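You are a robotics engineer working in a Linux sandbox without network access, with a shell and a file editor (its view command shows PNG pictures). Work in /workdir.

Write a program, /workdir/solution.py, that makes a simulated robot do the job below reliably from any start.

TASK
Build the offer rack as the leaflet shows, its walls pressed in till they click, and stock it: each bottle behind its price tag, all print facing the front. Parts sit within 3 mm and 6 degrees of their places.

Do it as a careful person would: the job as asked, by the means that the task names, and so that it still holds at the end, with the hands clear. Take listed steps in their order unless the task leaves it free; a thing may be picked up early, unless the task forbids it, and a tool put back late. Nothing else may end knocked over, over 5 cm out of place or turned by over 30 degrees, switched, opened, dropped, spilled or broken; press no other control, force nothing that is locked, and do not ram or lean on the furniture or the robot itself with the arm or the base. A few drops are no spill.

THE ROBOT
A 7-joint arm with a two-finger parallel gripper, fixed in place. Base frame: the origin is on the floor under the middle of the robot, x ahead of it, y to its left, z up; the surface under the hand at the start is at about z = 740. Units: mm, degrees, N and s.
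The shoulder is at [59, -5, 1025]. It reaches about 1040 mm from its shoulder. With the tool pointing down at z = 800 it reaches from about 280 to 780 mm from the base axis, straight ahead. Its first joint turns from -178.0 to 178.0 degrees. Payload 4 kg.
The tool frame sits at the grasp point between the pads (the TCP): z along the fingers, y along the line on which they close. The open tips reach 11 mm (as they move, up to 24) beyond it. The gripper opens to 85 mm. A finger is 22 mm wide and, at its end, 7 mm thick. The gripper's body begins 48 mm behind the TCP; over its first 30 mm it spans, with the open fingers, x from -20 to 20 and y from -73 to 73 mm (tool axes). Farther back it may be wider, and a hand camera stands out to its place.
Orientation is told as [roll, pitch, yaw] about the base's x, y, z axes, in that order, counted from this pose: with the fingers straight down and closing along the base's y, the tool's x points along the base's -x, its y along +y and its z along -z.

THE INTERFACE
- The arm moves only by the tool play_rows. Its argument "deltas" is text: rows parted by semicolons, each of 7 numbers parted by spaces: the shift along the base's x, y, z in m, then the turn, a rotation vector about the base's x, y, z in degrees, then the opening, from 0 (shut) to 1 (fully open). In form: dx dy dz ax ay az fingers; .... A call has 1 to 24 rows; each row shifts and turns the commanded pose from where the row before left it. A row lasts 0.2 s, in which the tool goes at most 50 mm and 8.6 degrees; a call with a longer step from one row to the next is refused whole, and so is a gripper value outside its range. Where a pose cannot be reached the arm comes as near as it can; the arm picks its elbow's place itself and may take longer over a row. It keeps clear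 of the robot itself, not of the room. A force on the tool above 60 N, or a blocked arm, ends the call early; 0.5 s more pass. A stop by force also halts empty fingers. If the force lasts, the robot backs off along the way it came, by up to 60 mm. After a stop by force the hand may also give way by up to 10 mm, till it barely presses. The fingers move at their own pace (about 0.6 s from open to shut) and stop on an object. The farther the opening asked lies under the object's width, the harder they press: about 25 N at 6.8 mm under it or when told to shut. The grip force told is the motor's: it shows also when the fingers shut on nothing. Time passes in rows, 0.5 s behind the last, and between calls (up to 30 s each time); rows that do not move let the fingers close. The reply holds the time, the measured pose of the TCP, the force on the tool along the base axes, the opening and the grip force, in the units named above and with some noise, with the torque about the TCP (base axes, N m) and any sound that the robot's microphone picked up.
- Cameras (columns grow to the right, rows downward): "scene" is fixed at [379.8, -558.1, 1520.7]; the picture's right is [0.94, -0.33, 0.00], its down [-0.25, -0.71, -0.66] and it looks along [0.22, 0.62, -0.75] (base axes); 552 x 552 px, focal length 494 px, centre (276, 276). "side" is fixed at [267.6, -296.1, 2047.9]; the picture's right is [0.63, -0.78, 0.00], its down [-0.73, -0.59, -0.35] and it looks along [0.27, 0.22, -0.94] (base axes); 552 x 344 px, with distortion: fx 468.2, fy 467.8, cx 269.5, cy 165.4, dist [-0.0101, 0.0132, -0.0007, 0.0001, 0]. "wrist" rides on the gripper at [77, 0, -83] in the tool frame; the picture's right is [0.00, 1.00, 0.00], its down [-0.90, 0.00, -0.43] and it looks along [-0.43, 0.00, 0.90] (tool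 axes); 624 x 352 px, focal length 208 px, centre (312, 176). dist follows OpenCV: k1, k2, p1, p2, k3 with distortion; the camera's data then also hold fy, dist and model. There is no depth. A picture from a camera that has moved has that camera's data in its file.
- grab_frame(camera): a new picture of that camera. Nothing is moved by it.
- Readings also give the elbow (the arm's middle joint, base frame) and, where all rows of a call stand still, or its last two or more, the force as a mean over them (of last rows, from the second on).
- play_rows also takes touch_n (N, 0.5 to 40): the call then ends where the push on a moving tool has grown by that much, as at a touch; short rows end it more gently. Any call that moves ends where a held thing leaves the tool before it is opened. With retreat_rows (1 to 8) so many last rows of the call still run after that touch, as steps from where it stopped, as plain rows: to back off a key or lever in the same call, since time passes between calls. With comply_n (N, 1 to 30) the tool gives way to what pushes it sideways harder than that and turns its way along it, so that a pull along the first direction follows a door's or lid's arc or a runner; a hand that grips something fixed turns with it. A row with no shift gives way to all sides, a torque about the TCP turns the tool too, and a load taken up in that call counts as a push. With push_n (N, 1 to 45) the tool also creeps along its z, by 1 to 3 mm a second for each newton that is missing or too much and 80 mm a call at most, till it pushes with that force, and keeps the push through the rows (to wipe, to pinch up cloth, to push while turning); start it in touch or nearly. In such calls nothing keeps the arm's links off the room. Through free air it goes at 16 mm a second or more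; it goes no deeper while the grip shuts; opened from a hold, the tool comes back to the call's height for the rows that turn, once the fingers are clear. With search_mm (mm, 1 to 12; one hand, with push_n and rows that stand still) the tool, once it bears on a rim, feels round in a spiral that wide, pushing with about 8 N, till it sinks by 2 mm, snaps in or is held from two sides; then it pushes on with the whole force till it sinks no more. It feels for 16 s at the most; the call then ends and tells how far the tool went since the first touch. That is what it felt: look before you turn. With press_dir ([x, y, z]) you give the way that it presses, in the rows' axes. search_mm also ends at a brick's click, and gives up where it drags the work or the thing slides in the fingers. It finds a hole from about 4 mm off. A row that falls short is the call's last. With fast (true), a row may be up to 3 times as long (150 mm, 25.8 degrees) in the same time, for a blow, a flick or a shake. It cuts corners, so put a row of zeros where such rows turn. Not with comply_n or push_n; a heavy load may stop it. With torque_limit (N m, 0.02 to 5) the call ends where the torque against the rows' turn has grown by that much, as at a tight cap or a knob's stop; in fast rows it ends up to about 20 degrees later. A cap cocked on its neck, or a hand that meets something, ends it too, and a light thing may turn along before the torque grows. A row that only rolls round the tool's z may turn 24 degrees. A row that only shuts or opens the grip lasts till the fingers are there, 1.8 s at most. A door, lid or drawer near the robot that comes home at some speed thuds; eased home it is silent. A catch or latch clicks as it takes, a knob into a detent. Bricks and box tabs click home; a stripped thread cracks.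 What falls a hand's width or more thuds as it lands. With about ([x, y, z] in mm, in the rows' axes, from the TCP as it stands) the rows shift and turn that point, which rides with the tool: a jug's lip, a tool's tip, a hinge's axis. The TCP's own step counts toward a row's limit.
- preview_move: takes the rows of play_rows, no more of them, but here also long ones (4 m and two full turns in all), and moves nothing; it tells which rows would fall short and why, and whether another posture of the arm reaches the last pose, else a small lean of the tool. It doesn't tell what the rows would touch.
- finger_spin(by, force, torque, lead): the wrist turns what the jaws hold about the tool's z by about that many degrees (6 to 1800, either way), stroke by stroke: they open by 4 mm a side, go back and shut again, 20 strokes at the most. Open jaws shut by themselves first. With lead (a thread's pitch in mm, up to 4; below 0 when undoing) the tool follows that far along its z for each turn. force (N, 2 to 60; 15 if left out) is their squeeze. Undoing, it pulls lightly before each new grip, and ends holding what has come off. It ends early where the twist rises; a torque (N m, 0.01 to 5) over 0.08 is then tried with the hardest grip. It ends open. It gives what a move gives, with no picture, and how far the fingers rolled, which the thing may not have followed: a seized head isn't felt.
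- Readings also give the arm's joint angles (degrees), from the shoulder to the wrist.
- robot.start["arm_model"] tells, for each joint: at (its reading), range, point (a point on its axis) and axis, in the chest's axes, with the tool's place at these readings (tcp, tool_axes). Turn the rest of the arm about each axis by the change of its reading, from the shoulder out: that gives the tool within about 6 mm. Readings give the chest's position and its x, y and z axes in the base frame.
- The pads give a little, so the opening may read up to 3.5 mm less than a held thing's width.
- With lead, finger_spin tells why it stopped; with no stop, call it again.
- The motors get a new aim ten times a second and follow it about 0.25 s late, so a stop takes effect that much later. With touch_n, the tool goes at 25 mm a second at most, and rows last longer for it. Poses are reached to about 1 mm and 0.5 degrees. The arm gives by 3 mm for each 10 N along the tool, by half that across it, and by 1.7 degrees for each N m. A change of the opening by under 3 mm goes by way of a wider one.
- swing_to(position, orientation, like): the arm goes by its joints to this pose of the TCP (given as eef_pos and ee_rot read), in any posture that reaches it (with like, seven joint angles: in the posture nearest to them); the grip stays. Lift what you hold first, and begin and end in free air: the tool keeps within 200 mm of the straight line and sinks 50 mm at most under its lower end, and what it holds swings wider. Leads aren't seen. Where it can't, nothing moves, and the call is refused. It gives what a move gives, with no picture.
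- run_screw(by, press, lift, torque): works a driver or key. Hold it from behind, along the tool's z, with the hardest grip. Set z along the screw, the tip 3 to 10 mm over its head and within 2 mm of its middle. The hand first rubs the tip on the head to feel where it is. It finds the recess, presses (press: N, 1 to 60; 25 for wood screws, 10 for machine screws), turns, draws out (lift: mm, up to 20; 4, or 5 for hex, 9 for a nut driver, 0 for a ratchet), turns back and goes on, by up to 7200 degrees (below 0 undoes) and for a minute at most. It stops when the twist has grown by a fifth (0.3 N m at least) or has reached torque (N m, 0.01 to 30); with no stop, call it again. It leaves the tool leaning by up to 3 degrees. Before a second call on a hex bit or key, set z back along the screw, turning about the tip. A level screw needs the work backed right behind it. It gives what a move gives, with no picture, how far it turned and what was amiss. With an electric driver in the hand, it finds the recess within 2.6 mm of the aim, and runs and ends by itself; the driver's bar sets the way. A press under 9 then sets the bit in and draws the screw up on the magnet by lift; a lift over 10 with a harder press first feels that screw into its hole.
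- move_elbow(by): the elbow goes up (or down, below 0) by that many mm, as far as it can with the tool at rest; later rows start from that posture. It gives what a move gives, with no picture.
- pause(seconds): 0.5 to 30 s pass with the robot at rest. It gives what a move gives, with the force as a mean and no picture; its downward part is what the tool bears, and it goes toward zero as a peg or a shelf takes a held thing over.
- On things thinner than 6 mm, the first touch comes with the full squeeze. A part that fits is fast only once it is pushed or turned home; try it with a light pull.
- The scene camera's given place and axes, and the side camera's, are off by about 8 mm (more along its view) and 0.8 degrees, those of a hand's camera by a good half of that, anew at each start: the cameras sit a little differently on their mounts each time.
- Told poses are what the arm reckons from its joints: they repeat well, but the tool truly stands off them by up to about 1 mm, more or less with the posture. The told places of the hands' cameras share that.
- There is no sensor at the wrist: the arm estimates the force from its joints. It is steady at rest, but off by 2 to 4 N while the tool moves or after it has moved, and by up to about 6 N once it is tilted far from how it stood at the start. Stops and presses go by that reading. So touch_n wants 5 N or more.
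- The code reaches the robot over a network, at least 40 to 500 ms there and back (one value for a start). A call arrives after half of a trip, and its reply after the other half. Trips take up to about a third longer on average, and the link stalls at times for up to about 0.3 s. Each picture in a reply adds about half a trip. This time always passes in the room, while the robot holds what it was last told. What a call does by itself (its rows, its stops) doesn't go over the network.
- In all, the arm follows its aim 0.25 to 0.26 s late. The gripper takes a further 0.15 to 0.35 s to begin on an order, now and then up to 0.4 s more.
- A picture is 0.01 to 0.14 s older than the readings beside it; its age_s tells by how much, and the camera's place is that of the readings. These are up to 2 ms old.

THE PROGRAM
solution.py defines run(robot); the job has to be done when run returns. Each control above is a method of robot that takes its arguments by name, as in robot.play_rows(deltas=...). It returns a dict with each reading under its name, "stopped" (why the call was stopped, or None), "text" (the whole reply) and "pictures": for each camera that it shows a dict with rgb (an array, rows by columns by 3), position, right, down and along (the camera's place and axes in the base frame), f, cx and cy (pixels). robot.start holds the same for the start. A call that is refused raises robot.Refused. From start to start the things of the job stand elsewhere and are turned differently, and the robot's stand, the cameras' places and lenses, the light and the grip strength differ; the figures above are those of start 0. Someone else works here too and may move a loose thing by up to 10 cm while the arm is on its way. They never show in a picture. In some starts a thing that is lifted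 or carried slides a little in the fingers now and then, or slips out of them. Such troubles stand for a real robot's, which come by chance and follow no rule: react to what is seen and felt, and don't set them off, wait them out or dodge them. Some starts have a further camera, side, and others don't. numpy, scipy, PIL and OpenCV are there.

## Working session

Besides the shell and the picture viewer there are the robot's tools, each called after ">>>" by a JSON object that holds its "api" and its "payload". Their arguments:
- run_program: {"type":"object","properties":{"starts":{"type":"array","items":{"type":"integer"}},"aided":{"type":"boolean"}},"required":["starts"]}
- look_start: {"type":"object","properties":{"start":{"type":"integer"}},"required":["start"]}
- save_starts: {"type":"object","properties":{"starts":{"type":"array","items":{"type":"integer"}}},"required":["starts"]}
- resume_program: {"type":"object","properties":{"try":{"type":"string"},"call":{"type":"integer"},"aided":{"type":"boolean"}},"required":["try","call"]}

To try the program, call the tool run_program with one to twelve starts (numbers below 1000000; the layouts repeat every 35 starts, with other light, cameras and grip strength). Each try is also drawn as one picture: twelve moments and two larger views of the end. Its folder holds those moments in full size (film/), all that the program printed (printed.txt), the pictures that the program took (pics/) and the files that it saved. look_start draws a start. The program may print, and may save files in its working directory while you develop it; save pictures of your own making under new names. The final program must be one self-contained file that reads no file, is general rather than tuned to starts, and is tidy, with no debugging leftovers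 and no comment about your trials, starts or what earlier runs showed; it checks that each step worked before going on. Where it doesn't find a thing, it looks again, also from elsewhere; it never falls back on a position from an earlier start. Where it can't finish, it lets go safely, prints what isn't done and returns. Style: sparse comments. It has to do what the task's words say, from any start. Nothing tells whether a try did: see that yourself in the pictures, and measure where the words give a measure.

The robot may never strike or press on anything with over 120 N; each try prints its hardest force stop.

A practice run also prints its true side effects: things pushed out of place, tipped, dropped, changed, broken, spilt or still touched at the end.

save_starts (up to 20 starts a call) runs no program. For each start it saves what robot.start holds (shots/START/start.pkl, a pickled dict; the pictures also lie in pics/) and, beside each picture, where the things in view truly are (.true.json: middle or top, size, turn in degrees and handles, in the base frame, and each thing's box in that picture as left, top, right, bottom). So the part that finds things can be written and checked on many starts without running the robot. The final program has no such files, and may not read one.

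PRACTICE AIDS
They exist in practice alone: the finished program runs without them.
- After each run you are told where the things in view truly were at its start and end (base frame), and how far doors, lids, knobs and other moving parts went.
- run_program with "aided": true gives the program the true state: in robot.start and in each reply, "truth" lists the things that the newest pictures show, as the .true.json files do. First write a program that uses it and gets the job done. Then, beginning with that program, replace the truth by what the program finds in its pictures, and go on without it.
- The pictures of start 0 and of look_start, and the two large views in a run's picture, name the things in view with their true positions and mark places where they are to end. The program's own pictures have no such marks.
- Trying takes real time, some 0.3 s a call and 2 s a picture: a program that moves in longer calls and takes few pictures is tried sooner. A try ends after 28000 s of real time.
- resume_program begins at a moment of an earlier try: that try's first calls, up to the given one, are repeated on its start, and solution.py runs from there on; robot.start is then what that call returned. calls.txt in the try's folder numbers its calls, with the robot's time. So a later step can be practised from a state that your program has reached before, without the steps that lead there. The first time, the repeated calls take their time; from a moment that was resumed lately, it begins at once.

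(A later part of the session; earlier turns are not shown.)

```bash
cd /workdir; cat src/e_plan.py
```

```text
# ---------------------------------------------------------------- planning

HOVER = 42.0
FOOT_GAP = 24.0
JOINT_SWEEP = np.array([1, 1, 0.7, 0.7, 0.4, 0.4, 0.2])
DRAWN_IN = (13, 0, 88, 0, 79)


def strain(tool, gap, obstacles, lift=HOVER):
    """How hard it is for the hand to come down to this pose (inf: it cannot)."""
    cost, _ = posture(tool, tool.raised(lift))
    if not np.isfinite(cost) or hand_bottom(tool, gap) < TABLE + 5 or hand_bottom(tool, gap, 3) < TABLE + 25:
        return np.inf
    fingers, body = hand_clearance(tool, gap, obstacles), hand_clearance(tool, gap, obstacles, first=2)
    if fingers < 1 or body < 4:
        return np.inf
    return cost + 4 * max(0, 1 - fingers / 9) ** 2 + 12 * max(0, 1 - body / 24) ** 2


def backed(tool, by):
    return tool.shifted(-by * tool.R[:, 2])


def nearby(points, pose, radius=420):
    return points[np.hypot(*(points[:, :2] - pose.p[:2]).T) < radius]


@dataclass(frozen=True, eq=False)
class Pick:
    cost: float
    hold: Pose = None
    entry: Pose = None
    closing: Pose = None
    gap: float = 0.0
    by_foot: bool = False


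@dataclass(frozen=True, eq=False)
class Move:
    cost: float
    pick: Pick = None
    goal: Pose = None
    pedestal: Thing = None
    place: Pose = None
    nudge: bool = False


def tipped(pivot, angle):
    R = rot(0, angle)
    return Pose(pivot - R @ pivot, R)


def plan_pick(part, hold, obstacles):
    """A plate out of upright reach is met with a leaning hand and tipped into line with it."""
    shape, tool = part.shape, part.pose @ hold
    best = Pick(strain(tool, shape.open_gap, obstacles), hold, tool, tool, shape.open_gap)
    if best.cost > 4:
        narrow = Pick(strain(tool, shape.release_gap + 2, obstacles) + 2, hold, tool, tool, shape.release_gap + 2)
        best = min(best, narrow, key=lambda pick: pick.cost)
    if best.cost <= 4 or isinstance(shape, Bottle) or not part.upright or abs(part.pose.p[2] - TABLE) > 5:
        return best
    toward = np.sign(part.pose.local(SHOULDER)[1])
    pinch = (shape.height - shape.bite / 2) * UP
    for lean in (10, 18, 26, 34, 42, -10, -18):
        cost = 2.5 + (lean / 17) ** 2
        if cost >= best.cost:
            continue
        angle = -toward * lean
        entry = part.pose @ tipped(pinch, angle) @ hold
        gap = shape.thick + 15 + shape.bite * np.tan(np.radians(abs(lean)))
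        cost += strain(entry, gap, obstacles)
        edge = np.array([0, -np.sign(angle) * shape.foot[1] / 2, 0])
        for pivot, extra in ((edge, 0), (pinch, 2)):
            if cost + extra < best.cost:
                leaning = part.pose @ tipped(pivot, angle)
                closing = leaning @ hold
                room = cKDTree(obstacles).query(leaning.apply(shape.skin))[0].min()
                if room > 9 and np.isfinite(strain(closing, gap, obstacles)):
                    best = Pick(cost + extra, hold, entry, closing, gap)
    return best


def best_move(shape, part, goals, at_start, at_goal):
    """The cheapest direct move; with no part or no goals, only the other end counts."""
    best = Move(np.inf)
    for hold, cost in holds(shape):
        if cost >= best.cost:
            break
        goal = None
        if goals:
            strains = [strain(goal @ hold, shape.release_gap, at_goal, shape.lift) for goal in goals]
            cost, goal = cost + min(strains), goals[np.argmin(strains)]
        if cost < best.cost:
            pick = plan_pick(part, hold, at_start) if part else Pick(0, hold)
            if cost + pick.cost < best.cost:
                best = Move(cost + pick.cost, pick, goal)
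    return best


def free_spots(world, part, reach):
    """Bare places on the table with this much room round them, easiest to reach first."""
    spots = world.bare_table(reach + 6)
    others = world.obstacles(part)
    spots = spots[cKDTree(others[:, :2]).query(spots)[0] > reach + 12]
    radial = np.hypot(*spots.T)
    return spots[np.argsort(abs(radial - 560) + 0.25 * np.hypot(*(spots - part.pose.p[:2]).T))]


def rest_for(world, part, hold, then=None):
    """Where a part in this hold can be stood on the table, to be taken by the hold `then`."""
    shape, obstacles = part.shape, world.obstacles(part)
    best, tried = (np.inf, None), []
    for spot in free_spots(world, part, shape.radius):
        if any(np.hypot(*(spot - other)) < 45 for other in tried):
            continue
        tried.append(spot)
        near = nearby(obstacles, flat(*spot, 0))
        for yaw in range(0, 360, 20):
            rest = flat(*spot, yaw)
            cost = strain(rest @ hold, shape.open_gap, near)
            if then is not None and cost < best[0]:
                cost += strain(rest @ then, shape.open_gap, near)
            best = min(best, (cost, rest), key=lambda option: option[0])
        if best[0] < 0.4 * len(tried) or len(tried) > 25:
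            break
    return best


def plan_righting(world, part):
    """A lying plate is taken by its foot and stood on a bottle's cap, which leaves room for a level hand."""
    best, around = Move(np.inf), nearby(world.obstacles(part), part.pose)
    pedestals = [(thing, nearby(world.obstacles(part, thing), thing.pose)) for thing in world.things
                 if isinstance(thing.shape, Bottle) and thing.upright and thing.pose.p[2] < TABLE + 5]
    for hold, pick_cost, x in part.shape.foot_holds():
        tool = part.pose @ hold
        pick_cost += strain(tool.raised(4), FOOT_GAP, around) if tool.R[2, 2] < -0.5 else np.inf
        for (bottle, near), yaw in product(pedestals, range(0, 360, 15)):
            if pick_cost >= best.cost:
                break
            rest = flat(*bottle.pose.p[:2], yaw, TABLE + Bottle.height) @ flat(np.sign(x) * BESIDE_CAP - x, 0, 0, 0)
            level = rest @ hold
            cost = pick_cost + posture(level, level.raised(30), backed(level, 40))[0]
            if cost < best.cost and world.in_working_space(backed(level, HAND).p):
                above_caps = near[near[:, 2] > rest.p[2] + 3]
                room = min(hand_clearance(level, FOOT_GAP, near), hand_clearance(backed(level, 40), FOOT_GAP, near),
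                           cKDTree(above_caps).query(rest.apply(part.shape.skin))[0].min())
                cost += 12 * max(0, 1 - room / 24) ** 2 if room > 5 else np.inf
                if cost < best.cost:
                    best = Move(cost, Pick(pick_cost, hold, tool, tool, FOOT_GAP, True), rest, bottle)
    return best


def plan_move(world, part, place):
    """Straight to the place, or first to a rest from which it can be taken in a better hold."""
    shape, obstacles = part.shape, world.obstacles(part)
    almost = world.place_near(part, 13, 20)
    goals = [world.plinth.pose @ way for way in ([almost] if almost else ways(shape, place))]
    at_start, at_goal = nearby(obstacles, part.pose), nearby(obstacles, goals[0])
    best = Move(np.inf)
    if part.upright or almost:
        best = best_move(shape, part, goals, at_start, at_goal)
        best = replace(best, place=best.goal and world.plinth.pose.inverse() @ best.goal, nudge=bool(almost))
    elif isinstance(shape, Plate) and part.pose.R[2, 2] < 0.87:
        best = plan_righting(world, part)
    if best.cost < 6 or almost:
        return best
    put = best_move(shape, None, goals, None, at_goal)
    take = best_move(shape, part, None, at_start, None)
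    cost = put.cost + take.cost + 5 * part.upright
    if cost < best.cost:
        rest_cost, rest = rest_for(world, part, take.pick.hold, put.pick.hold)
        if cost + rest_cost < best.cost:
            return Move(cost + rest_cost, take.pick, rest)
    return best


def placing_costs(world, plinth):
    """How hard each step is with the plinth at this pose."""
    around = nearby(world.obstacles(world.plinth, *world.seated), plinth)
    rack = plinth.apply(PLINTH.skin)
    for shape, place in STEPS:
        if not world.part_at(place):
            yield best_move(shape, None, ways(shape, plinth @ place), None, np.vstack([around, rack])).cost
        rack = np.vstack([rack, (plinth @ place).apply(shape.skin)])


def plinth_holds(world):
    """Holds with one fingertip in the middle pocket and one in a side pocket, or on a wall."""
    if not world.seated:
        for x, flip, tilt in product((-29.5, 29.5), (90, 270), (0, 10, -10)):
            R = rot(0, tilt) @ rot(2, flip) @ TOOL_DOWN
            tip = np.array([x, 7.5, PLINTH_TOP - 6.5 + 11 * abs(R[1, 2])])
            yield Pose(tip - tip_reach(46) * R[:, 2], R), 51.5, 46, (tilt / 10) ** 2
    for wall in world.seated:
        if wall.shape in (FENCE, DIVIDER):
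            for hold, cost in holds(wall.shape)[:30]:
                yield wall.place @ hold, wall.shape.open_gap, wall.shape.thick, cost


def plan_shift(world):
    """(hold, gap, width, pose) to slide the plinth to if some place is beyond reach, else None."""
    here = world.plinth.pose
    if max(placing_costs(world, here), default=0) < 11:
        return None
    obstacles = world.obstacles(world.plinth, *world.seated)
    tree, table = cKDTree(obstacles[:, :2]), cKDTree(world.bare_table(4))
    room = min(14.0, tree.query(here.apply(PLINTH.skin)[:, :2])[0].min() - 1)
    inward = bearing(SHOULDER - here.p)
    grips = list(plinth_holds(world))
    for reach in (44, 75, 110):
        best = (np.inf, None)
        for heading, turn in product((0, 35, -35, 65, -65), (0, 22, -22)):
            step = np.r_[rot(2, inward + heading) @ (reach, 0, 0), 0, 0, turn]
            way = np.vstack([here.stepped(step * t).apply(PLINTH.skin)[:, :2] for t in (0.3, 0.6, 1)])
            there = here.stepped(step)
            outline = there.apply(PLINTH.skin)
            fresh = box_distance_each(here.local(outline)) > 15
            if tree.query(way)[0].min() < room or table.query(outline[fresh, :2])[0].max(initial=0) > 18:
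                continue
            grip_cost, grip = min(
                ((cost + strain(here @ hold, gap, obstacles) + strain(there @ hold, gap, obstacles),
                  (hold, gap, width)) for hold, gap, width, cost in grips),
                key=lambda option: option[0], default=(np.inf, None))
            total = grip_cost + abs(turn) / 8
            for cost in placing_costs(world, there):
                total += cost if cost < 11 else np.inf
                if total >= best[0]:
                    break
            if total < best[0]:
                best = (total, grip + (there,))
        if best[1]:
            return best[1]
    return None


def box_distance_each(points):
    return np.hypot(*np.maximum(abs(points[:, :2]) - np.divide(PLINTH.size, 2), 0).T)


def sight(tool, points, normals, blockers):
    """How well the wrist camera sees each of these points of a surface."""
    camera = tool @ CAMERA
    x, y, depth = camera.local(points).T
    clear = (abs(x) < 1.3 * depth) & (-0.75 * depth < y) & (y < 0.08 * depth)
    for thing in blockers:
        eye = thing.pose.local(camera.p)
        rays = thing.pose.local(points) - eye
        for solid in thing.shape.solids:
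            clear &= solid.hit(eye, rays) > 0.98
    return clear * np.maximum(dot(normals, unit(camera.p - points)), 0) * np.minimum(200 / depth, 1.1) ** 2


def viewpoints(world, thing, near):
    """Free poses, if possible like the pose `near`, of which each adds most to what is seen of the thing."""
    shape, obstacles = thing.shape, nearby(world.obstacles(), thing.pose, 600)
    points, areas, paints = (part[:150] for part in shape.patches)
    weights = np.ones(len(points))
    if isinstance(shape, Bottle) and world.over_rack(thing.middle):
        weights += 6 * (paints == shape.colour) * (points[:, 2] < 55) * (points[:, 1] < -14)
    points, normals = thing.pose.apply(points), unit(areas) @ thing.pose.R.T
    blockers = [other for other in world.others(thing) if np.linalg.norm(other.middle - thing.middle) < 170 + other.shape.radius]
    q_near = posture(near)[1][0]
    outward = rot(2, bearing(thing.middle))
    level = rot(2, bearing(-near.R[:, 0])) @ TOOL_DOWN
    leans = [outward @ rot(1, lean) @ outward.T for lean in (0, -22, 18)]
    turns = [near.R] + [lean @ rot(2, turn) @ level for lean in leans for turn in range(0, 360, 45)]
    offsets = (35, 75, 110), (35, -75, 110), (25, 120, 90), (25, -120, 90), (35, 0, 120), (-15, 60, 130), (-15, -60, 130)
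    options = []
    for R, offset, further in product(turns, offsets, (0, 65)):
        tool = Pose(thing.middle - R @ np.add(offset, (0, 0, further + max(0, shape.height / 2 - 35))), R)
        q, cost = postures(tool)
        options.append(((cost + abs(q - q_near) @ JOINT_SWEEP / 25).min(), tool))
    options.sort(key=lambda option: option[0])
    free = ((cost, tool) for cost, tool in options if cost < 16 and hand_bottom(tool, 85) > TABLE + 50
            and hand_clearance(tool, 85, obstacles) > 22)
    options = [(cost, tool, sight(tool, points, normals, blockers)) for cost, tool in islice(free, 120)]
    seen = np.zeros(len(points))
    while options:
        gains = [np.average(np.sqrt(seen + more), weights=weights) - 0.022 * cost for cost, _, more in options]
        _, tool, more = options[np.argmax(gains)]
        seen += more
        options = [option for option in options if np.linalg.norm((option[1] @ CAMERA).p - (tool @ CAMERA).p) > 70]
        yield tool


class Route:
    """Finds a clear way for the hand and what it holds."""

    def __init__(self, obstacles, gap, load=None):
        self.obstacles, self.gap = obstacles, gap
        self.tree = cKDTree(obstacles)
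        self.load = np.zeros((0, 3)) if load is None else load[::3]

    def bottom(self, tool):
        return tool.apply(self.load)[:, 2].min(initial=hand_bottom(tool, self.gap))

    def clearance(self, tool):
        load = self.tree.query(tool.apply(self.load), distance_upper_bound=60)[0].min(initial=60)
        return min(load, hand_clearance(tool, self.gap, self.obstacles), self.bottom(tool) - TABLE)

    def clear(self, tools, margin):
        """The margin holds throughout, save where an end of the way is itself tighter."""
        run = np.cumsum([0] + [np.linalg.norm(a.p - b.p) for a, b in zip(tools, tools[1:])])
        need = np.minimum(0.6 * self.clearance(tools[0]) + 0.15 * np.maximum(run - 40, 0), margin)
        need = np.minimum(0.6 * self.clearance(tools[-1]) + 0.15 * np.maximum(run[-1] - run - 40, 0), need)
        coarse_first = sorted(range(len(tools)), key=lambda k: -(k & -k))
        return all(self.clearance(tools[k]) >= need[k] for k in coarse_first)

    def line_clear(self, a, b, margin=12):
        step = a.step_to(b)
        samples = int(np.linalg.norm(step[:3]) / 12 + np.linalg.norm(step[3:]) / 5) + 2
        return self.clear([a.stepped(step * t) for t in np.linspace(0, 1, samples)], margin)

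    def exits(self, tool):
        """Ways from this pose into open air, shortest first; each is a list of poses."""
        frame = 38 * rot(2, bearing(tool.p - SHOULDER))
        tight, limit = min(14.0, 0.85 * self.clearance(tool)), posture(tool)[0] + 7
        lean = np.cross(tool.R[:, 2], -UP)
        order = count()
        queue, seen = [(0.0, next(order), (0, 0, 0, 0), [])], set()
        while queue and len(seen) < 900:
            cost, _, cell, way = heappop(queue)
            if cell in seen:
                continue
            pose = tool.stepped(np.r_[frame @ cell[:3], 8 * cell[3] * unit(lean)])
            if way and (posture(way[-1], pose)[0] > limit or self.clearance(pose) < tight):
                seen.add(cell)
                continue
            if way and not self.line_clear(way[-1], pose):
                continue
            seen.add(cell)
            way = way + [pose]
            if self.bottom(pose) > TABLE + 108 and self.clearance(pose) > 16:
                yield way
            for step in product((-1, 0, 1), (-1, 0, 1), (0, 1), range(1 + (8 * cell[3] + 5 < tool.lean))):
                length = np.hypot(*step[:2]) + 0.35 * step[2] + 1.5 * step[3]
                heappush(queue, (cost + length, next(order), tuple(np.add(cell, step)), way))

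    def shortened(self, way):
        far = next((k for k in range(len(way) - 1, 1, -1) if self.line_clear(way[0], way[k])), 1)
        return way[:1] + (self.shortened(way[far:]) if len(way) > 1 else [])

    def swing_clear(self, qa, qb):
        tools = [forward(q)[0] for q in np.linspace(qa, qb, int(abs(qb - qa) @ JOINT_SWEEP / 2.5) + 3)]
        return min(map(self.bottom, tools)) > TABLE + 100 and self.clear(tools, 32)

    def find(self, start, q_start, goal, q_goal):
        """(poses to rise by, joint angles to swing through, poses to come down by), as low as is safe."""
        outs, ins = self.exits(start), self.exits(goal)
        out, into = next(outs, None), next(ins, None)
        for height in (0, 140, 175, 210, 245, 280):
            while out and self.bottom(out[-1]) < TABLE + height:
                out = next(outs, None)
            while into and self.bottom(into[-1]) < TABLE + height:
                into = next(ins, None)
            if not out or not into:
                break
            path = [nearest_posture(out[-1], q_start), nearest_posture(into[-1], q_goal)]
            if self.swing_clear(*path):
                return self.shortened(out), path, self.shortened(into)[::-1]
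        ends = [self.draw_in(start, q_start), self.draw_in(goal, q_goal)]
        if None in ends or not self.swing_clear(ends[0][2], ends[1][2]):
            return None
        return ends[0][0], [*ends[0][1:], *ends[1][:0:-1]], ends[1][0][::-1]

    def draw_in(self, tool, like):
        """A way out and on to a posture high up near the robot."""
        for way in islice(self.exits(tool), 150):
            q = nearest_posture(way[-1], like)
            hub = np.r_[q[0], DRAWN_IN, q[6]]
            if self.swing_clear(q, hub):
                return self.shortened(way), q, hub
        return None


def nearest_posture(tool, like):
    q, cost = postures(tool)
    return q[np.argmin(abs(q - like).sum(1) + np.where(np.isfinite(cost), cost, 1e4))]
```

```bash
cd /workdir; cat src/f_arm.py src/g_job.py
```

```text
# ---------------------------------------------------------------- arm control

SAG = 14.0


class Mishap(Exception):
    """A step did not go as planned; it may be tried again."""


class Arm:
    def __init__(self, robot):
        self.robot, self.reply = robot, robot.start
        self.aim, self.gap = self.pose, 85.0
        self.part = self.hold = self.width = self.origin = None
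        self.clicked = False

    @property
    def pose(self):
        turn = Rotation.from_euler("xyz", self.reply["ee_rot"], degrees=True).as_matrix()
        return Pose(np.array(self.reply["eef_pos"], float), turn @ TOOL_DOWN)

    @property
    def joints(self):
        return np.array(self.reply["joint angles"], float)

    @property
    def opening(self):
        return float(self.reply["finger_gap"])

    def holding(self, width):
        return max(1.2, width - 6) < self.opening < width + 3

    def note(self, reply):
        self.reply, part = reply, self.part
        self.clicked |= any(word in str(reply.get("heard", "")) for word in ("snap", "click"))
        if reply["stopped"]:
            self.aim = self.pose
        if part:
            part.pose = self.pose @ self.hold.inverse()
            if not self.holding(self.width):
                self.part, part.pose = None, flat(*part.pose.p[:2], part.pose.yaw)
                raise Mishap(f"the {part.shape.name} slipped out of the fingers")

    def rows(self, steps, **options):
        text = ";".join(" ".join(f"{v:.6f}" for v in (*step[:3] / 1000, *step[3:], self.gap / 85)) for step in steps)
        self.note(self.robot.play_rows(deltas=text, **options))
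        return self.reply["stopped"]

    def still(self, rows=1, **options):
        return self.rows([np.zeros(6)] * rows, **options)

    def grip(self, gap):
        if abs(gap - self.gap) >= 3:
            self.gap = gap
            self.still()

    def slide(self, goal, pace=36, **options):
        """Straight to the goal; returns why the arm stopped early, if it did."""
        step = self.aim.step_to(goal)
        left = int(max(np.linalg.norm(step[:3]) / pace, np.linalg.norm(step[3:]) / min(pace, 8))) + 1
        step = step / left
        while left:
            rows = min(left, 24)
            left -= rows
            self.aim = self.aim.stepped(step * rows)
            if self.rows([step] * rows, **options):
                return self.reply["stopped"]
        return None

    def near(self, goal, distance=2.0, angle=1.2):
        return self.pose.near(goal, distance, angle)

    def go(self, goal, pace=36):
        """Straight to the goal through free air."""
        for _ in range(3):
            stopped = self.slide(goal, pace)
            if self.near(goal):
                return
            self.aim = self.pose
            if stopped and np.linalg.norm(self.reply["force"]) > 15:
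                break
        if not self.near(goal, 6, 4):
            raise Mishap("the arm fell short of its pose")

    def approach(self, goal, stages, force, away=UP):
        """Feel the way to the goal, making up for the arm's own error at each stage; returns how far off it ends."""
        error = np.zeros(3)
        for distance in stages:
            if distance < (self.pose.p - goal.p) @ away - 2:
                if self.slide(goal.shifted(distance * away - error), 4, touch_n=force):
                    break
                error = self.pose.p - self.aim.p
                error = np.clip(error - away * (error @ away), -1.5, 1.5)
        return (self.pose.p - goal.p) @ away

    def press(self, force, **options):
        stopped = self.still(5, push_n=force, press_dir=[0, 0, -1], **options)
        self.aim = self.pose
        return stopped or ""

    def resists_pull(self):
        return bool(self.slide(self.aim.raised(6), 2, touch_n=8))

    def withdraw(self, by, away=UP):
        self.slide(self.aim.shifted(by * away), 14)
        self.aim = self.aim if self.near(self.aim) else self.pose

    def jump(self, goal, like):
        turn = Rotation.from_matrix(goal.R @ TOOL_DOWN).as_euler("xyz", degrees=True)
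        reply = self.robot.swing_to(position=goal.p.tolist(), orientation=turn.tolist(), like=like.tolist())
        self.aim = goal
        self.note(reply)

    def swing(self, qa, qb, goal=None, depth=0):
        """By the joints from qa to qb, in shorter hops where the robot refuses a long one."""
        goal = goal or forward(qb)[0]
        try:
            self.jump(goal, qb)
        except self.robot.Refused:
            if depth == 3:
                self.go(goal)
            else:
                self.swing(qa, (qa + qb) / 2, None, depth + 1)
                self.swing((qa + qb) / 2, qb, goal, depth + 1)

    def route(self, obstacles):
        """Leaves room for a held part to sag in the fingers."""
        if not self.part:
            return Route(obstacles, min(85.0, self.opening))
        skin = self.part.shape.skin
        return Route(obstacles, self.opening, self.hold.local(np.vstack([skin, skin[skin[:, 2] < 12] - SAG * UP])))

    def travel(self, goal, obstacles, then=None):
        """To any pose by a clear way, in a posture that also suits the pose `then`."""
        cost, qs = posture(goal, then or goal)
        if not np.isfinite(cost):
            cost, qs = posture(goal)
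        if not np.isfinite(cost):
            raise Mishap("a pose is out of reach")
        route = self.route(obstacles)
        step = self.aim.step_to(goal)
        if (abs(qs[0] - self.joints).max() < 32 and np.linalg.norm(step[:2]) < 170
                and route.line_clear(self.aim, goal)):
            return self.go(goal)
        way = route.find(self.aim, self.joints, goal, qs[0])
        if way is None:
            raise Mishap("no clear way was found")
        out, path, into = way
        for pose in out[1:]:
            self.go(pose)
        for k in range(1, len(path)):
            self.swing(path[k - 1], path[k], into[0] if k == len(path) - 1 else None)
        for pose in into:
            if not self.near(pose):
                self.go(pose)


# ---------------------------------------------------------------- the job

# Survey poses: distance and bearing from the base, height, turn about the tool, outward tilt.
SURVEY = ((450, 17, 1060, -28, 0), (450, 48, 1060, -28, 0), (450, -14, 1060, -28, 0),
          (690, -6, 1070, 180, 12), (690, 18, 1070, 180, 12), (690, 42, 1070, 180, 12))
WIDER_SURVEY = ((600, 60, 1060, -90, 0), (600, 32, 1060, -90, 0), (600, 4, 1060, -90, 0),
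                (520, -28, 1060, -90, 0), (400, 0, 1040, 180, -8), (400, 38, 1040, 180, -8))
TRIES = 26


def survey_pose(distance, heading, height, turn, tilt):
    return Pose(rot(2, heading) @ (distance, 0, height), rot(2, heading) @ rot(1, -tilt) @ rot(2, turn) @ TOOL_DOWN)


def poses_over_plinth(world):
    """The plinth seen with the hand turned four ways tells how the camera sits on its mount."""
    middle = world.plinth.pose.p
    frame, route = flat(*middle[:2], bearing(middle)), Route(world.obstacles(), 85)
    for turn, x, y in ((180, -40, -50), (90, 0, -10), (-90, -80, 20), (-25, -30, 60)):
        poses = (frame @ Pose(np.array([x - tilt, y, height]), rot(1, -tilt) @ rot(2, turn) @ TOOL_DOWN)
                 for height, tilt in product((170, 215, 260), (8, 25, -10)))
        yield from islice((pose for pose in poses if posture(pose)[0] < 4 and route.clearance(pose) > 30), 1)


class Job:
    def __init__(self, robot):
        self.robot, self.arm, self.world = robot, Arm(robot), World()
        self.lost, self.calibrated, self.doubts = True, False, []
        self.tries, self.placings = Counter(), Counter()
        self.errors = Mishap, robot.Refused, ValueError

    def travel(self, goal, then=None):
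        self.arm.travel(goal, self.world.obstacles(self.arm.part), then)

    # ------------------------------------------------------------ looking

    def look(self):
        picture = self.robot.grab_frame(camera="wrist")["pictures"]["wrist"]
        return self.world.view(picture, self.arm.pose, self.arm.opening)

    def views_from(self, poses):
        for pose in poses:
            try:
                self.travel(pose)
            except Mishap:
                continue
            self.arm.grip(85)
            yield self.look()

    def survey(self):
        """Find everything from high up, and from further places if something is missing."""
        world = self.world
        views = self.doubts + list(self.views_from(survey_pose(*place) for place in SURVEY))
        if not views or world.find_all(views):
            views += self.views_from(survey_pose(*place) for place in WIDER_SURVEY)
            if not views or PLINTH in world.find_all(views):
                raise Mishap("the plinth was not found")
        if not self.calibrated:
            views += self.views_from(poses_over_plinth(world))
            world.calibrate(views)
            world.find_all(views)
            self.calibrated = True

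    def confirm(self, views, thing):
        """Measure the thing afresh, and make sure that nothing else in sight has been moved."""
        world = self.world
        gone = world.vanished(views[-1:], self.arm.part)
        if world.over_rack(thing.middle) and not world.track_rack(views):
            gone.append(world.plinth)
        if thing is not world.plinth and not world.track(views, thing):
            gone.append(thing)
        if gone:
            self.doubts = self.doubts[-1:] + views[-1:] * (self.arm.part is None)
            raise Mishap(f"the {gone[0].shape.name} is not where it was")

    def examine(self, thing, near):
        """Measure a thing from two sides, or from more till its label has been read."""
        views = []
        for view in self.views_from(islice(viewpoints(self.world, thing, near), 5)):
            views.append(view)
            if len(views) > 1:
                self.confirm(views, thing)
                if self.world.turn_by_label(views, thing):
                    break
        return views

    # ------------------------------------------------------------ handling

    def take(self, part, pick, views):
        """Close the fingers on the part."""
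        arm, planned = self.arm, part.pose
        away = UP if part.upright else -pick.entry.R[:, 2]
        arm.grip(pick.gap)
        self.travel(pick.entry.shifted(HOVER * away), pick.closing)
        self.confirm(views + [self.look()], part)
        entry, closing = (part.pose @ planned.inverse() @ pose for pose in (pick.entry, pick.closing))
        if not arm.near(entry.shifted(HOVER * away), 8, 10):
            raise Mishap(f"the {part.shape.name} has shifted")
        self.doubts = []
        arm.go(entry.shifted(HOVER * away))
        stages, force = ((15, -5), 5) if pick.by_foot else ((15, 0), 9)
        if arm.approach(entry, stages, force, away) > 5:
            arm.withdraw(HOVER, away)
            raise Mishap(f"the fingers met something above the {part.shape.name}")
        if pick.closing is not pick.entry:
            arm.slide(closing, 6)
        width = FOOT if pick.by_foot else part.shape.width
        arm.grip(min(width + 7, pick.gap))
        arm.grip(0)
        if not arm.holding(width):
            arm.grip(pick.gap)
            arm.withdraw(HOVER, away)
            raise Mishap(f"the fingers missed the {part.shape.name}")
        hold = pick.hold @ Pose(closing.local(arm.pose.p) * (1, 0, 1), np.eye(3))
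        arm.part, arm.hold, arm.width, arm.origin, part.askew = part, hold, width, part.pose, False

    def let_go(self, pose, gap, away=UP):
        arm = self.arm
        arm.part.pose, arm.part = pose, None
        arm.grip(gap)
        arm.withdraw(HOVER, away)

    def stand(self, rest, pedestal=None):
        """Stand the held part on the table or on a bottle's cap."""
        arm, world = self.arm, self.world
        goal = rest @ arm.hold
        self.travel(goal.raised(30 if pedestal else HOVER), goal)
        if arm.approach(goal, (22, -35), 5) > SAG + 6:
            world.clutter = np.vstack([world.clutter, rest.apply(arm.part.shape.skin)])
            arm.withdraw(20)
            raise Mishap(f"something is in the way of the {arm.part.shape.name}")
        self.let_go(rest, arm.width + 13, -goal.R[:, 2] if pedestal else UP)

    def carry_to(self, place):
        """Bring the held part over its place in the rack."""
        arm, world, shape = self.arm, self.world, self.arm.part.shape
        goal = world.plinth.pose @ place @ arm.hold
        front = -world.plinth.pose.R[:, 1] * (shape.lift > HOVER)
        for distance in (22, 14, 7, 0):
            wait = goal.raised(shape.lift).shifted(distance * front)
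            if posture(goal, wait)[0] < posture(goal)[0] + 6:
                break
        self.travel(wait, goal)
        self.confirm([self.look()], world.plinth)
        arm.go((world.plinth.pose @ place @ arm.hold).raised(shape.lift))

    def put(self, place):
        """Lower the held part into its place and let go of it there."""
        arm, part = self.arm, self.arm.part
        shape, pose = part.shape, self.world.plinth.pose @ place
        goal = pose @ arm.hold
        arm.clicked = False
        if isinstance(shape, Bottle):
            home = arm.approach(goal, (22, 6, -12), 6) < SAG + 5
        else:
            home = self.insert(goal, shape.clicks)
        if not home:
            arm.slide(goal.raised(shape.lift + SAG), 8)
            raise Mishap(f"the {shape.name} did not go into its place")
        self.let_go(pose, shape.release_gap)
        part.place = place if shape.clicks else None

    def insert(self, goal, clicks):
        """Feel a foot into its pocket, and press a wall till it clicks; False if it does not go home."""
        arm = self.arm
        height = arm.approach(goal, (FOOT + 16, FOOT + 3, -6), 7)
        if height > FOOT + SAG + 5:
            return False
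        within = height < FOOT / 2
        if not (within or arm.clicked):
            within = "sank" in arm.press(14 if clicks else 9, search_mm=4) or arm.pose.p[2] - goal.p[2] < FOOT / 2
        if not clicks or arm.clicked:
            return within or arm.clicked
        for force in (14, 20, 26) if within else ():
            if not arm.clicked:
                arm.press(force)
        arm.press(2)
        return arm.clicked or arm.resists_pull()

    def put_away(self):
        """Free the hand: stand the part on bare table, or else put it back, or else down right here."""
        arm = self.arm
        for last_resort in (False, False, True):
            try:
                if arm.part:
                    self.stand(not last_resort and rest_for(self.world, arm.part, arm.hold)[1] or arm.origin)
            except self.errors as mishap:
                print(mishap)
        if arm.part:
            arm.approach(arm.aim, (-400,), 5)
            self.let_go(arm.part.pose, arm.width + 13)

    def shift_plinth(self):
        """Slide the plinth nearer if some place on it is beyond the arm."""
        arm, world = self.arm, self.world
        shift = plan_shift(world)
        if shift is None:
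            return
        hold, gap, width, there = shift
        arm.grip(gap)
        self.travel((world.plinth.pose @ hold).raised(75), world.plinth.pose @ hold)
        self.confirm([self.look()], world.plinth)
        grip = world.plinth.pose @ hold
        arm.go(grip.raised(30))
        if arm.approach(grip, (12, 0), 8) < 3:
            arm.grip(0)
            if arm.holding(width):
                arm.slide(there @ hold, 5)
                world.move_rack(there)
            arm.grip(gap)
        arm.withdraw(75)
        self.confirm([self.look()], world.plinth)

    # ------------------------------------------------------------ the steps

    def choose(self, shape, place):
        """The part to work on, and the hand's likely pose at it. One that is under way comes first."""
        world = self.world
        parts = [thing for thing in world.loose if thing.shape is shape]
        if not parts:
            raise Mishap(f"no {shape.name} was found")
        for part in parts:
            if world.over_rack(part.middle) or part.pose.p[2] > TABLE + 60:
                return part, self.arm.aim
        move, part = min(((plan_move(world, part, place), part) for part in parts), key=lambda option: option[0].cost)
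        return part, move.pick.entry if move.pick else self.arm.aim

    def accept(self, part, placings):
        """Take a tag or bottle as done if it is seen in its place. Each correction allows it a little more."""
        if isinstance(part.shape, Bottle):
            part.place = self.world.place_near(part, min(1.6 + 0.3 * placings, 2.8), min(3 + 0.5 * placings, 5.5))
        elif not part.shape.clicks:
            part.place = self.world.place_near(part, 4, 8)
        return part.place

    def advance(self, shape, place):
        """Bring a part one move nearer to this place."""
        arm, world = self.arm, self.world
        part, near = self.choose(shape, place)
        views = self.examine(part, near)
        if views and self.accept(part, self.placings[place]):
            return
        move = plan_move(world, part, place)
        if move.pedestal:
            self.examine(move.pedestal, move.pick.entry)
            move = plan_move(world, part, place)
        if not move.pick:
            raise Mishap(f"the {shape.name} cannot be reached")
        self.take(part, move.pick, views)
        if move.nudge:
            if not arm.resists_pull():
                arm.slide((world.plinth.pose @ move.place @ arm.hold).raised(max(6, part.pose.p[2] - move.goal.p[2])), 2, touch_n=8)
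        else:
            arm.withdraw(HOVER)
            if not move.place:
                return self.stand(move.goal, move.pedestal)
            self.carry_to(move.place)
        self.put(move.place)
        self.placings[place] += 1

    def recover(self):
        """Free the hand and find everything again."""
        if self.world.things:
            self.put_away()
            self.arm.withdraw(25)
        self.survey()
        self.lost = False
        if all(thing.upright and not self.world.over_rack(thing.middle) for thing in self.world.loose):
            self.shift_plinth()

    def open_steps(self):
        return [(shape, place) for shape, place in STEPS if not self.world.part_at(place)]

    def complete(self):
        """Work through the open steps in their order; False if one of them will not succeed."""
        while steps := self.open_steps():
            self.tries[steps[0]] += 1
            if self.tries[steps[0]] > TRIES:
                return False
            try:
                self.recover() if self.lost else self.advance(*steps[0])
            except self.errors as mishap:
                print(mishap)
                self.lost = True
        return True

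    def run(self):
        done = self.complete()
        for shape, place in STEPS:
            if done and not shape.clicks:
                self.world.part_at(place).place, self.placings[place] = None, TRIES
                done = self.complete()
        try:
            self.put_away()
            self.travel(survey_pose(*SURVEY[0]))
        except self.errors as mishap:
            print(mishap)
        missing = [shape.name for shape, _ in self.open_steps()]
        print("Not in place: " + ", ".join(missing) if missing else "The rack is built and stocked.")


def run(robot):
    Job(robot).run()
```

```bash
cd /workdir; cat src/d1_view.py src/d2_fit.py
```

```text
# ---------------------------------------------------------------- pictures

# Each paint's shades: share, then mean and spread of log red/green, blue/green and brightness against wood.
PALETTE = (
    (WOOD, 1.0, (0.00, 0.00, 0.00), (0.03, 0.035, 0.12)),
    (WOOD, 0.1, (0.01, -0.01, -0.35), (0.035, 0.045, 0.22)),
    (FLOOR, 1.0, (0.29, -0.37, -1.20), (0.07, 0.13, 0.28)),
    (WHITE, 0.7, (-0.19, 0.25, 0.42), (0.035, 0.045, 0.22)),
    (WHITE, 0.1, (-0.19, 0.24, -0.13), (0.04, 0.05, 0.31)),
    (WHITE, 0.2, (-0.13, 0.17, -0.03), (0.04, 0.04, 0.23)),
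    (RED, 0.5, (0.33, 0.13, -0.36), (0.17, 0.07, 0.24)),
    (RED, 0.3, (0.33, -0.04, -0.92), (0.10, 0.11, 0.24)),
    (RED, 0.3, (0.85, 0.06, -0.85), (0.22, 0.13, 0.32)),
    (RED, 0.2, (0.06, 0.235, -1.00), (0.07, 0.035, 0.28)),
    (BLUE, 0.8, (-0.39, 0.33, -0.01), (0.05, 0.05, 0.28)),
    (BLUE, 0.2, (-0.30, 0.26, -0.18), (0.05, 0.05, 0.28)),
    (DARK, 0.8, (-0.19, 0.28, -0.74), (0.04, 0.05, 0.25)),
    (DARK, 0.3, (-0.10, 0.16, -0.90), (0.04, 0.06, 0.32)),
    (DARK, 0.2, (-0.16, 0.22, -1.60), (0.07, 0.08, 0.35)),
    (PURPLE, 0.5, (0.12, 0.60, -0.79), (0.06, 0.16, 0.24)),
    (PURPLE, 0.3, (-0.02, 0.52, -0.24), (0.06, 0.14, 0.30)),
    (PURPLE, 0.3, (0.10, 0.91, -0.16), (0.06, 0.12, 0.16)),
    (PURPLE, 0.1, (-0.14, 0.54, -0.90), (0.05, 0.08, 0.25)),
    (YELLOW, 0.3, (-0.08, -0.47, -0.24), (0.05, 0.23, 0.24)),
    (YELLOW, 0.8, (0.00, -0.95, -0.70), (0.06, 0.33, 0.24)),
)
# Further shades for level faces that are seen from straight above, and how narrow their glare is.
GLARING = (((WOOD, 2.0, (-0.05, 0.08, 0.06), (0.04, 0.05, 0.15)), 1.0),
           ((DARK, 2.0, (-0.13, 0.17, -0.12), (0.04, 0.05, 0.17)), 0.3))


def log_colour(rgb):
    red, green, blue = np.log(cv2.GaussianBlur(rgb.astype(np.float32), (0, 0), 0.7) + 10).transpose(2, 0, 1)
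    return np.dstack([red - green, blue - green, (red + green + blue) / 3])


def wood_colour(colour, usable, tint):
    """The colour that the table's wood has, or would have, at each pixel."""
    small = colour[::8, ::8]
    lit = usable * np.clip((small[..., 2] - 3.7) / 0.5, 0, 1)
    around = wood = usual = np.r_[tint, 4.8]
    for _ in range(4):
        weight = lit * np.exp(-(((small - around)[..., :2] / (0.04, 0.05)) ** 2).sum(2) / 2)
        wood = (np.tensordot(weight, small, 2) + 20 * usual) / (weight.sum() + 20)
        near = cv2.GaussianBlur(np.dstack([small * weight[..., None], weight]), (0, 0), 4)
        around = (near[..., :3] + 0.03 * wood) / (near[..., 3:] + 0.03)
    return cv2.resize(around.astype(np.float32), colour.shape[1::-1])


def paint_odds(colour, glare):
    """How likely each pixel is to show each paint."""
    odds = np.zeros((OTHER + 1, *glare.shape), np.float32)
    odds[OTHER] = 0.3
    channels = np.ascontiguousarray(colour.transpose(2, 0, 1))
    for (paint, share, mean, spread), narrow in (*product(PALETTE, [0]), *GLARING):
        off = sum(((channel - m) / s) ** 2 for channel, m, s in zip(channels, mean, spread))
        density = np.exp(-np.minimum(off, 60) / 2) * np.float32(share / np.prod(spread))
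        odds[paint] += density * glare ** narrow if narrow else density
    return odds / odds.sum(0)


class View:
    """One picture of the wrist camera."""

    def __init__(self, picture, tool, gap, tint, mount):
        self.rgb, self.tool, self.gap = np.asarray(picture["rgb"])[..., :3], tool, gap
        u, _, vt = np.linalg.svd(np.array([picture["right"], picture["down"], picture["along"]]).T)
        self.told = Pose(np.array(picture["position"], float), u @ vt)
        self.focal, self.centre = picture["f"], np.array([picture["cx"], picture["cy"]]) - 0.5
        self.size = np.array(self.rgb.shape[1::-1])
        grid = np.mgrid[0.5:self.size[1]:2, 0.5:self.size[0]:2][::-1].transpose(1, 2, 0)
        self.rays = np.dstack([(grid - self.centre) / self.focal, np.ones(grid.shape[:2])])
        self.remount(mount)
        colour, rays = log_colour(self.rgb), unit(self.rays @ self.told.R.T)
        glare = np.exp(-(rays[..., :2] ** 2).sum(2) / 0.04)
        usable = (self.open[::2, ::2] * (rays[..., 2] < -0.2) * (1 - glare) ** 2)[::4, ::4]
        if tint is None:
            ground = (self.told.p + rays * (TABLE - self.told.p[2]) / np.minimum(rays[..., 2:], -0.1))[::4, ::4]
            middle = np.hypot(*(ground[..., :2] - (520, 120)).transpose(2, 0, 1)) < 230
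            tint = np.median(colour[::8, ::8][middle & (usable > 0.5)], 0)[:2]
        self.tint = tint
        self.odds = paint_odds(colour - wood_colour(colour, usable, tint), cv2.resize(glare, self.size))
        self.channels = self.rgb.astype(np.float32)

    def remount(self, mount):
        """Take this as the camera's true pose against its told one (None: not yet known)."""
        self.camera = self.told @ (mount or HERE)
        self.layers = {}
        slack = 1.0 if mount else 4.0
        hand = np.zeros(self.rgb.shape[:2], np.uint8)
        for (low, high), side in product(hand_boxes(self.gap)[:4], (1, -1)):
            corners = np.array(list(product(*zip(low - slack, high + slack)))) * (1, side, 1)
            pixels, _ = self.project(self.tool.apply(corners))
            cv2.fillConvexPoly(hand, cv2.convexHull(pixels.round().astype(np.int32)), 1)
        self.open = np.pad(hand[1:-1, 1:-1] == 0, 1)

    def project(self, points, camera=None):
        seen = (camera or self.camera).local(points)
        return seen[..., :2] / np.maximum(seen[..., 2:], 5) * self.focal + self.centre, seen[..., 2]

    def index(self, pixels, depth):
        """Row and column of each pixel, and whether it is in the picture and clear of the hand."""
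        column, row = (np.clip(pixels[..., k] + 0.5, 0, self.size[k] - 1).astype(int) for k in (0, 1))
        return row, column, self.open[row, column] & (depth > 20)

    def sample(self, image, pixels):
        where = pixels.reshape(len(pixels), -1, 2).astype(np.float32)
        values = cv2.remap(image, where, None, cv2.INTER_LINEAR, borderMode=cv2.BORDER_REPLICATE)
        return values.reshape(pixels.shape[:-1] + image.shape[2:])

    def layer(self, shape, pose):
        """The window that a thing covers, with its depth and paint there, at half size."""
        if (shape, pose) not in self.layers:
            pixels, ahead = self.project(pose.apply(shape.corners))
            low, high = (np.clip(corner / 2, 0, self.size // 2).astype(int) for corner in (pixels.min(0), pixels.max(0) + 2))
            window = slice(low[1], high[1] * (ahead.max() > 0)), slice(low[0], high[0])
            eye = pose.inverse() @ self.camera
            rays = self.rays[window].reshape(-1, 3) @ eye.R.T
            depth = np.min([solid.hit(eye.p, rays) for solid in shape.solids], 0)
            paint = shape.paint(eye.p + np.minimum(depth, 1e4)[:, None] * rays)
            size = self.rays[window].shape[:2]
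            self.layers[shape, pose] = window, depth.reshape(size), paint.reshape(size)
        return self.layers[shape, pose]

    def render(self, things):
        """Depth, paint and index of the nearest thing at each pixel, at half size."""
        depth = np.full(self.rays.shape[:2], np.inf, np.float32)
        paint, owner = np.full((2, *depth.shape), -1, np.int8)
        for k, thing in enumerate(things):
            window, own_depth, own_paint = self.layer(thing.shape, thing.pose)
            nearer = own_depth < depth[window]
            depth[window][nearer], paint[window][nearer], owner[window][nearer] = own_depth[nearer], own_paint[nearer], k
        return depth, paint, owner


# ---------------------------------------------------------------- fitting shapes to pictures

SHIFT_AND_TURN = np.array([1, 1, 1, 1.5, 1.5, 1.5])
RANDOM = np.random.default_rng(0)


class Backdrop:
    """A view together with what the known things already account for in it."""

    def __init__(self, view, known):
        self.view = view
        self.depth, self.paint, _ = view.render(known)

    @cached_property
    def sight(self):
        """How deep the view is clear at each pixel."""
        return (cv2.resize(self.depth, self.view.size, interpolation=cv2.INTER_NEAREST) * np.where(self.view.open, 1, -1)).ravel() + 3

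    @cached_property
    def known(self):
        """For each paint, the pixels at and around known things of that paint."""
        wide = [cv2.dilate(np.uint8(self.paint == paint), np.ones((3, 3))) for paint in range(OTHER + 1)]
        return np.repeat(np.repeat(np.array(wide, bool), 2, 1), 2, 2)

    @cached_property
    def gain(self):
        """What each pixel says for a new thing of each paint."""
        return np.minimum(self.view.odds - 0.35 * self.telling, np.float32(1) - self.known * np.float32(0.95)).ravel()

    @cached_property
    def telling(self):
        """For each paint, how far each pixel can speak against it: shade between things and glare on grey do not."""
        odds, behind = self.view.odds, np.repeat(np.repeat(self.paint, 2, 0), 2, 1)
        telling = np.repeat(1 - odds[DARK:DARK + 1] * (behind > WOOD), len(odds), 0)
        telling[WHITE], telling[DARK] = 1 - odds[DARK], 1 - odds[WHITE] * (behind == WOOD)
        return telling

    def weigh(self, patches, p, R):
        """For each pose and patch: the area in sight, and the pixel's number."""
        view, (points, areas, _) = self.view, patches
        lens = np.r_[np.c_[view.focal * np.eye(2), view.centre + 0.5], [UP]] @ view.camera.R.T
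        to_picture = np.concatenate([lens @ R, ((p - view.camera.p) @ lens.T)[..., None]], 2).astype(np.float32)
        column, row, depth = to_picture.transpose(1, 0, 2) @ np.c_[points, np.ones(len(points))].T.astype(np.float32)
        eye = np.einsum("pi,pij->pj", view.camera.p - p, R)
        eye = np.c_[eye, -np.ones(len(p))] / np.linalg.norm(eye - points.mean(0), axis=1)[:, None]
        facing = eye.astype(np.float32) @ np.c_[areas, dot(areas, points)].T.astype(np.float32)
        depth = np.maximum(depth, 0.1)
        column, row = (np.clip(a / depth, 0, size - 1).astype(np.int32) for a, size in zip((column, row), view.size.tolist()))
        pixel = row * int(view.size[0]) + column
        return np.maximum(facing, 0) * (self.sight.take(pixel) > depth), pixel

    def score(self, patches, p, R):
        """The area that shows the right paint, less that which shows another."""
        area, pixel = self.weigh(patches, p, R)
        return np.einsum("ps,ps->p", area, self.gain.take(pixel + (patches[2] * len(self.sight)).astype(np.int32)))

    def tally(self, thing):
        """The thing's area in sight against another paint, and how much of that shows its own, and bare wood."""
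        patches, view = thing.shape.patches, self.view
        area, pixel = (a[0] for a in self.weigh(patches, thing.pose.p[None], thing.pose.R[None]))
        row, column = np.divmod(pixel, view.size[0])
        own = patches[2], row, column
        return np.array([self.telling[own], view.odds[own], view.odds[WOOD, row, column]]) @ (area * ~self.known[own])


def search(patches, backdrops, poses, freedom, spreads, middle, axes=np.eye(3)):
    """Improve on the best of the poses by ever smaller random steps about their point `middle`."""
    p, R = poses.p.reshape(-1, 3), poses.R.reshape(-1, 3, 3)
    for k, spread in enumerate((*spreads, 0)):
        share = 70 if len(p) > 400 else 200 if spread else len(patches[0])
        few = [part[:share] for part in patches]
        scores = sum(backdrop.score(few, p, R) for backdrop in backdrops) * len(patches[0]) / len(few[0])
        order = np.argsort(-scores)
        if not spread:
            return scores[order[0]], Pose(p[order[0]], R[order[0]])
        kept = order[:max(3, 16 >> k)]
        pick = np.resize(kept, 200 if freedom.all() else 110)
        steps = RANDOM.normal(size=(len(pick), 6)) * spread * freedom * SHIFT_AND_TURN @ np.kron(np.eye(2), axes.T)
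        steps[:len(kept)] = 0
        turned = Rotation.from_rotvec(steps[:, 3:], degrees=True).as_matrix() @ R[pick]
        p, R = p[pick] + steps[:, :3] + (R[pick] - turned) @ middle, turned


class Outline:
    """The edges of a thing that a view can show, with their pixels and outward normals."""

    def __init__(self, backdrop, thing):
        view, shape, pose = backdrop.view, thing.shape, thing.pose
        points, along, a, b = shape.edges
        eye = pose.inverse() @ view.camera
        to_eye = unit(eye.p - points)
        face_a, face_b = dot(a, to_eye), dot(b, to_eye)
        rim = face_a * face_b < 0
        crease = (np.minimum(face_a, face_b) > 0.12) & (abs(dot(a, b) - 0.85) > 0.149) & shape.creases_show
        pixels, depth = view.project(pose.apply(points))
        tangent = view.project(pose.apply(points + along))[0] - pixels
        normal = unit(tangent)[:, ::-1] * (1, -1)
        outward = view.project(pose.apply(points + unit(a + b)))[0] - pixels
        normal *= np.where(dot(normal, outward) < 0, -1, 1)[:, None]
        keep = (rim | crease) & (abs(dot(along, to_eye)) < 0.96)
        for offset in (-3, 3):
            row, column, clear = view.index(pixels + offset * normal, depth)
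            keep &= clear & (backdrop.depth[row // 2, column // 2] > depth - 5)
        paint = shape.paint(points - 0.3 * np.where((face_a > face_b)[:, None], b, a))
        keep &= ~rim | (backdrop.paint[row // 2, column // 2] != paint)
        k = np.flatnonzero(keep)
        rays = np.c_[(pixels[k] + 1.5 * normal[k] * rim[k, None] - view.centre) / view.focal, np.ones(len(k))] @ eye.R.T
        own = np.min([solid.hit(eye.p, rays) for solid in shape.solids], 0)
        k = k[np.where(rim[k], np.isinf(own), own > depth[k] - 2)]
        self.view, self.points, self.rim, self.paint = view, pose.apply(points[k]), rim[k], paint[k]
        self.pixels, self.depth, self.normal = pixels[k], depth[k], normal[k]
        self.backdrop, self.behind = backdrop, backdrop.paint[row[k] // 2, column[k] // 2]
        self.length = np.minimum(np.linalg.norm(tangent[k], axis=1) * shape.edge_step / 3, 1)

    def leak(self):
        """Just outside the outline: how far each pixel is from what should lie behind the thing."""
        row, column, _ = self.view.index(self.pixels + 3 * self.normal, self.depth)
        odds, k = self.view.odds[:, row, column], np.arange(len(row))
        expected = self.backdrop.known[:, row, column]
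        expected[WOOD] = True
        expected[DARK] |= (self.behind > WOOD) & (self.paint != DARK)
        return np.where(self.behind < 0, odds[self.paint, k], 1 - (odds * expected).sum(0))[self.rim]

    def own_paint(self, offsets):
        where = self.pixels[:, None] + offsets[:, None] * self.normal[:, None]
        row, column, _ = self.view.index(where, self.depth[:, None])
        return self.view.odds[self.paint[:, None], row, column]

    def match(self, reach):
        """How far outward each edge lies in the picture, and how sure that is."""
        offsets = np.arange(-reach - 2, reach + 2.1, 0.5)
        line = self.pixels[:, None] + offsets[:, None] * self.normal[:, None]
        aside = self.normal[:, None, ::-1] * (1, -1)
        profile = sum(self.view.sample(self.view.channels, line + k * aside) for k in (-1, 0, 1)) / 3
        slope = np.linalg.norm(gaussian_filter1d(profile, 1.3, axis=1, order=1), axis=2)
        strength = slope / (slope + 0.05 * profile.mean((1, 2))[:, None] + 1)
        drop = np.clip(self.own_paint(offsets - 1.5) - self.own_paint(offsets + 2), 0, 1)
        strength *= np.where(self.rim[:, None], 0.15 + 0.85 * drop, 0.8 * (reach < 3.5))
        peak = (slope > np.roll(slope, 1, 1)) & (slope >= np.roll(slope, -1, 1)) & (abs(offsets) <= reach)
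        strength *= peak
        k, best = np.arange(len(slope)), np.argmax(strength * np.exp(-(offsets / reach) ** 2 * 0.7), 1).clip(1, len(offsets) - 2)
        before, at, after = (slope[k, best + i] for i in (-1, 0, 1))
        return offsets[best] + np.clip(0.25 * (before - after) / (before - 2 * at + after - 1e-6), -0.3, 0.3), strength[k, best] ** 2 * self.length

    def leverage(self, pivot):
        """Pixels outward for each mm of shift and each degree of turn about the pivot."""
        view = self.view
        inward = -dot(self.normal, self.pixels - view.centre)
        shift = np.c_[self.normal * view.focal, inward] / self.depth[:, None] @ view.camera.R.T
        return np.c_[shift, np.radians(np.cross(self.points - pivot, shift))]


def solve(jacobian, offsets, weights, spread, scale, so_far=0):
    """A robust least-squares step; the whole way from the start is weighed by its spread."""
    jacobian, drawn = jacobian * spread, so_far / np.where(spread > 0, spread, 1)
    step = np.zeros(len(spread))
    for width in (2 * scale, scale, scale):
        trust = weights / (1 + ((offsets - jacobian @ step) / width) ** 2) / max(scale, 0.7) ** 2
        normal = jacobian.T @ (jacobian * trust[:, None]) + np.eye(len(spread))
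        step = np.linalg.solve(normal, jacobian.T @ (trust * offsets) - drawn)
    return step * spread


def about(pivot, step):
    """The motion of a step that turns about the pivot."""
    return Pose(pivot, np.eye(3)).stepped(step) @ Pose(-pivot, np.eye(3))


def refine(views, group, others, spread, reaches=(4, 2.5, 2), axes=np.eye(3), pivot=None):
    """Move the things of a group as one till their edges meet those in the views."""
    pivot = group[0].middle if pivot is None else pivot
    frame, so_far = np.kron(np.eye(2), axes), np.zeros(6)
    for reach in reaches:
        outlines = [Outline(Backdrop(view, [other for other in (*others, *group) if other is not thing]), thing)
                    for view, thing in product(views, group)]
        outlines = [outline for outline in outlines if len(outline.points)]
        if not outlines:
            break
        offsets, weights = np.hstack([outline.match(reach) for outline in outlines])
        jacobian = np.vstack([outline.leverage(pivot) for outline in outlines]) @ frame
        step = solve(jacobian, offsets, weights, spread, reach / 4, so_far)
        so_far += step
        for thing in group:
            thing.pose = about(pivot, frame @ step) @ thing.pose
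    return so_far


def quality(backdrops, thing):
    """Near 1 where the thing's paint fills its outline and ends there, in more than one view."""
    area, right, _ = sum(backdrop.tally(thing) for backdrop in backdrops)
    leak = np.concatenate([Outline(backdrop, thing).leak() for backdrop in backdrops])
    return right / (area + 0.03 * thing.shape.area) - 0.8 * (leak.sum() + 2) / (len(leak) + 4)


def pocket_contrast(backdrops, plinth):
    """How closely the plinth's darker patches agree with its pockets."""
    top = sheet((-71, -81, PLINTH_TOP), (142, 0, 0), (0, 162, 0), 2.5)
    pocket = np.any([(abs(top[:, :2] - (x, y)) < (w / 2, d / 2)).all(1) for x, y, w, d in PLINTH.pockets], 0)
    total = 0
    for backdrop in backdrops:
        view = backdrop.view
        pixels, depth = view.project(plinth.pose.apply(top))
        row, column, clear = view.index(pixels, depth)
        clear &= view.odds[[WHITE, DARK]][:, row, column].sum(0) > 0.5
        if min(clear[pocket].mean(), clear[~pocket].mean()) > 0.3:
            total -= clear.mean() * np.corrcoef(view.channels[row, column, 1][clear], pocket[clear])[0, 1]
    return total


def read_label(backdrops, bottle, favour):
    """By what angle the bottle's label is turned from its pose, and how well it fits then. Small turns get the favour."""
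    angles, heights = np.arange(-179, 180, 2.0), np.arange(17.5, 54, 1.5)[:, None]
    outward = rot(2, angles - 90)[:, :, 0]
    points = bottle.pose.apply(Bottle.radius * outward + heights[..., None] * UP)
    model = sum(light * np.clip((b - a) / 4 + 0.5 - abs(angles - (a + b) / 2) / 2, 0, 1) * (low <= heights) * (heights <= high)
                for a, b, low, high, light in bottle.shape.blocks)
    model = gaussian_filter1d(model, 1.2, axis=1, mode="wrap")
    turned = np.array([np.roll(model, k, 1).ravel() for k in range(-90, 90)])
    agree, model_spread, seen_spread = np.zeros(180), np.full(180, 0.5), 0.05
    for backdrop in backdrops:
        view = backdrop.view
        pixels, depth = view.project(points)
        row, column, clear = view.index(pixels, depth)
        nearest = cv2.erode(backdrop.depth, np.ones((3, 3)))[row // 2, column // 2]
        facing = dot(outward @ bottle.pose.R.T, unit(view.camera.p - points))
        weight = (clear * (nearest > depth - 3) * np.maximum(facing - 0.15, 0) * np.minimum(200 / depth, 1.3) ** 2).ravel()
        if weight.sum() > 10:
            red, green, blue = view.sample(view.channels, pixels).reshape(-1, 3).T + 5
            pale = np.minimum(green / np.maximum(red, blue), 1)
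            pale -= pale @ weight / weight.sum()
            agree += turned @ (weight * pale)
            model_spread += turned ** 2 @ weight - (turned @ weight) ** 2 / weight.sum()
            seen_spread += pale ** 2 @ weight
    fit = agree / np.sqrt(model_spread * seen_spread)
    k = (fit + favour * (abs(np.arange(-180, 180, 2)) < 22)).argmax()
    before, at, after = fit.take([k - 1, k, k + 1], mode="wrap")
    return 2 * (k - 90) + np.clip((before - after) / (before - 2 * at + after - 1e-9), -1, 1), at
```

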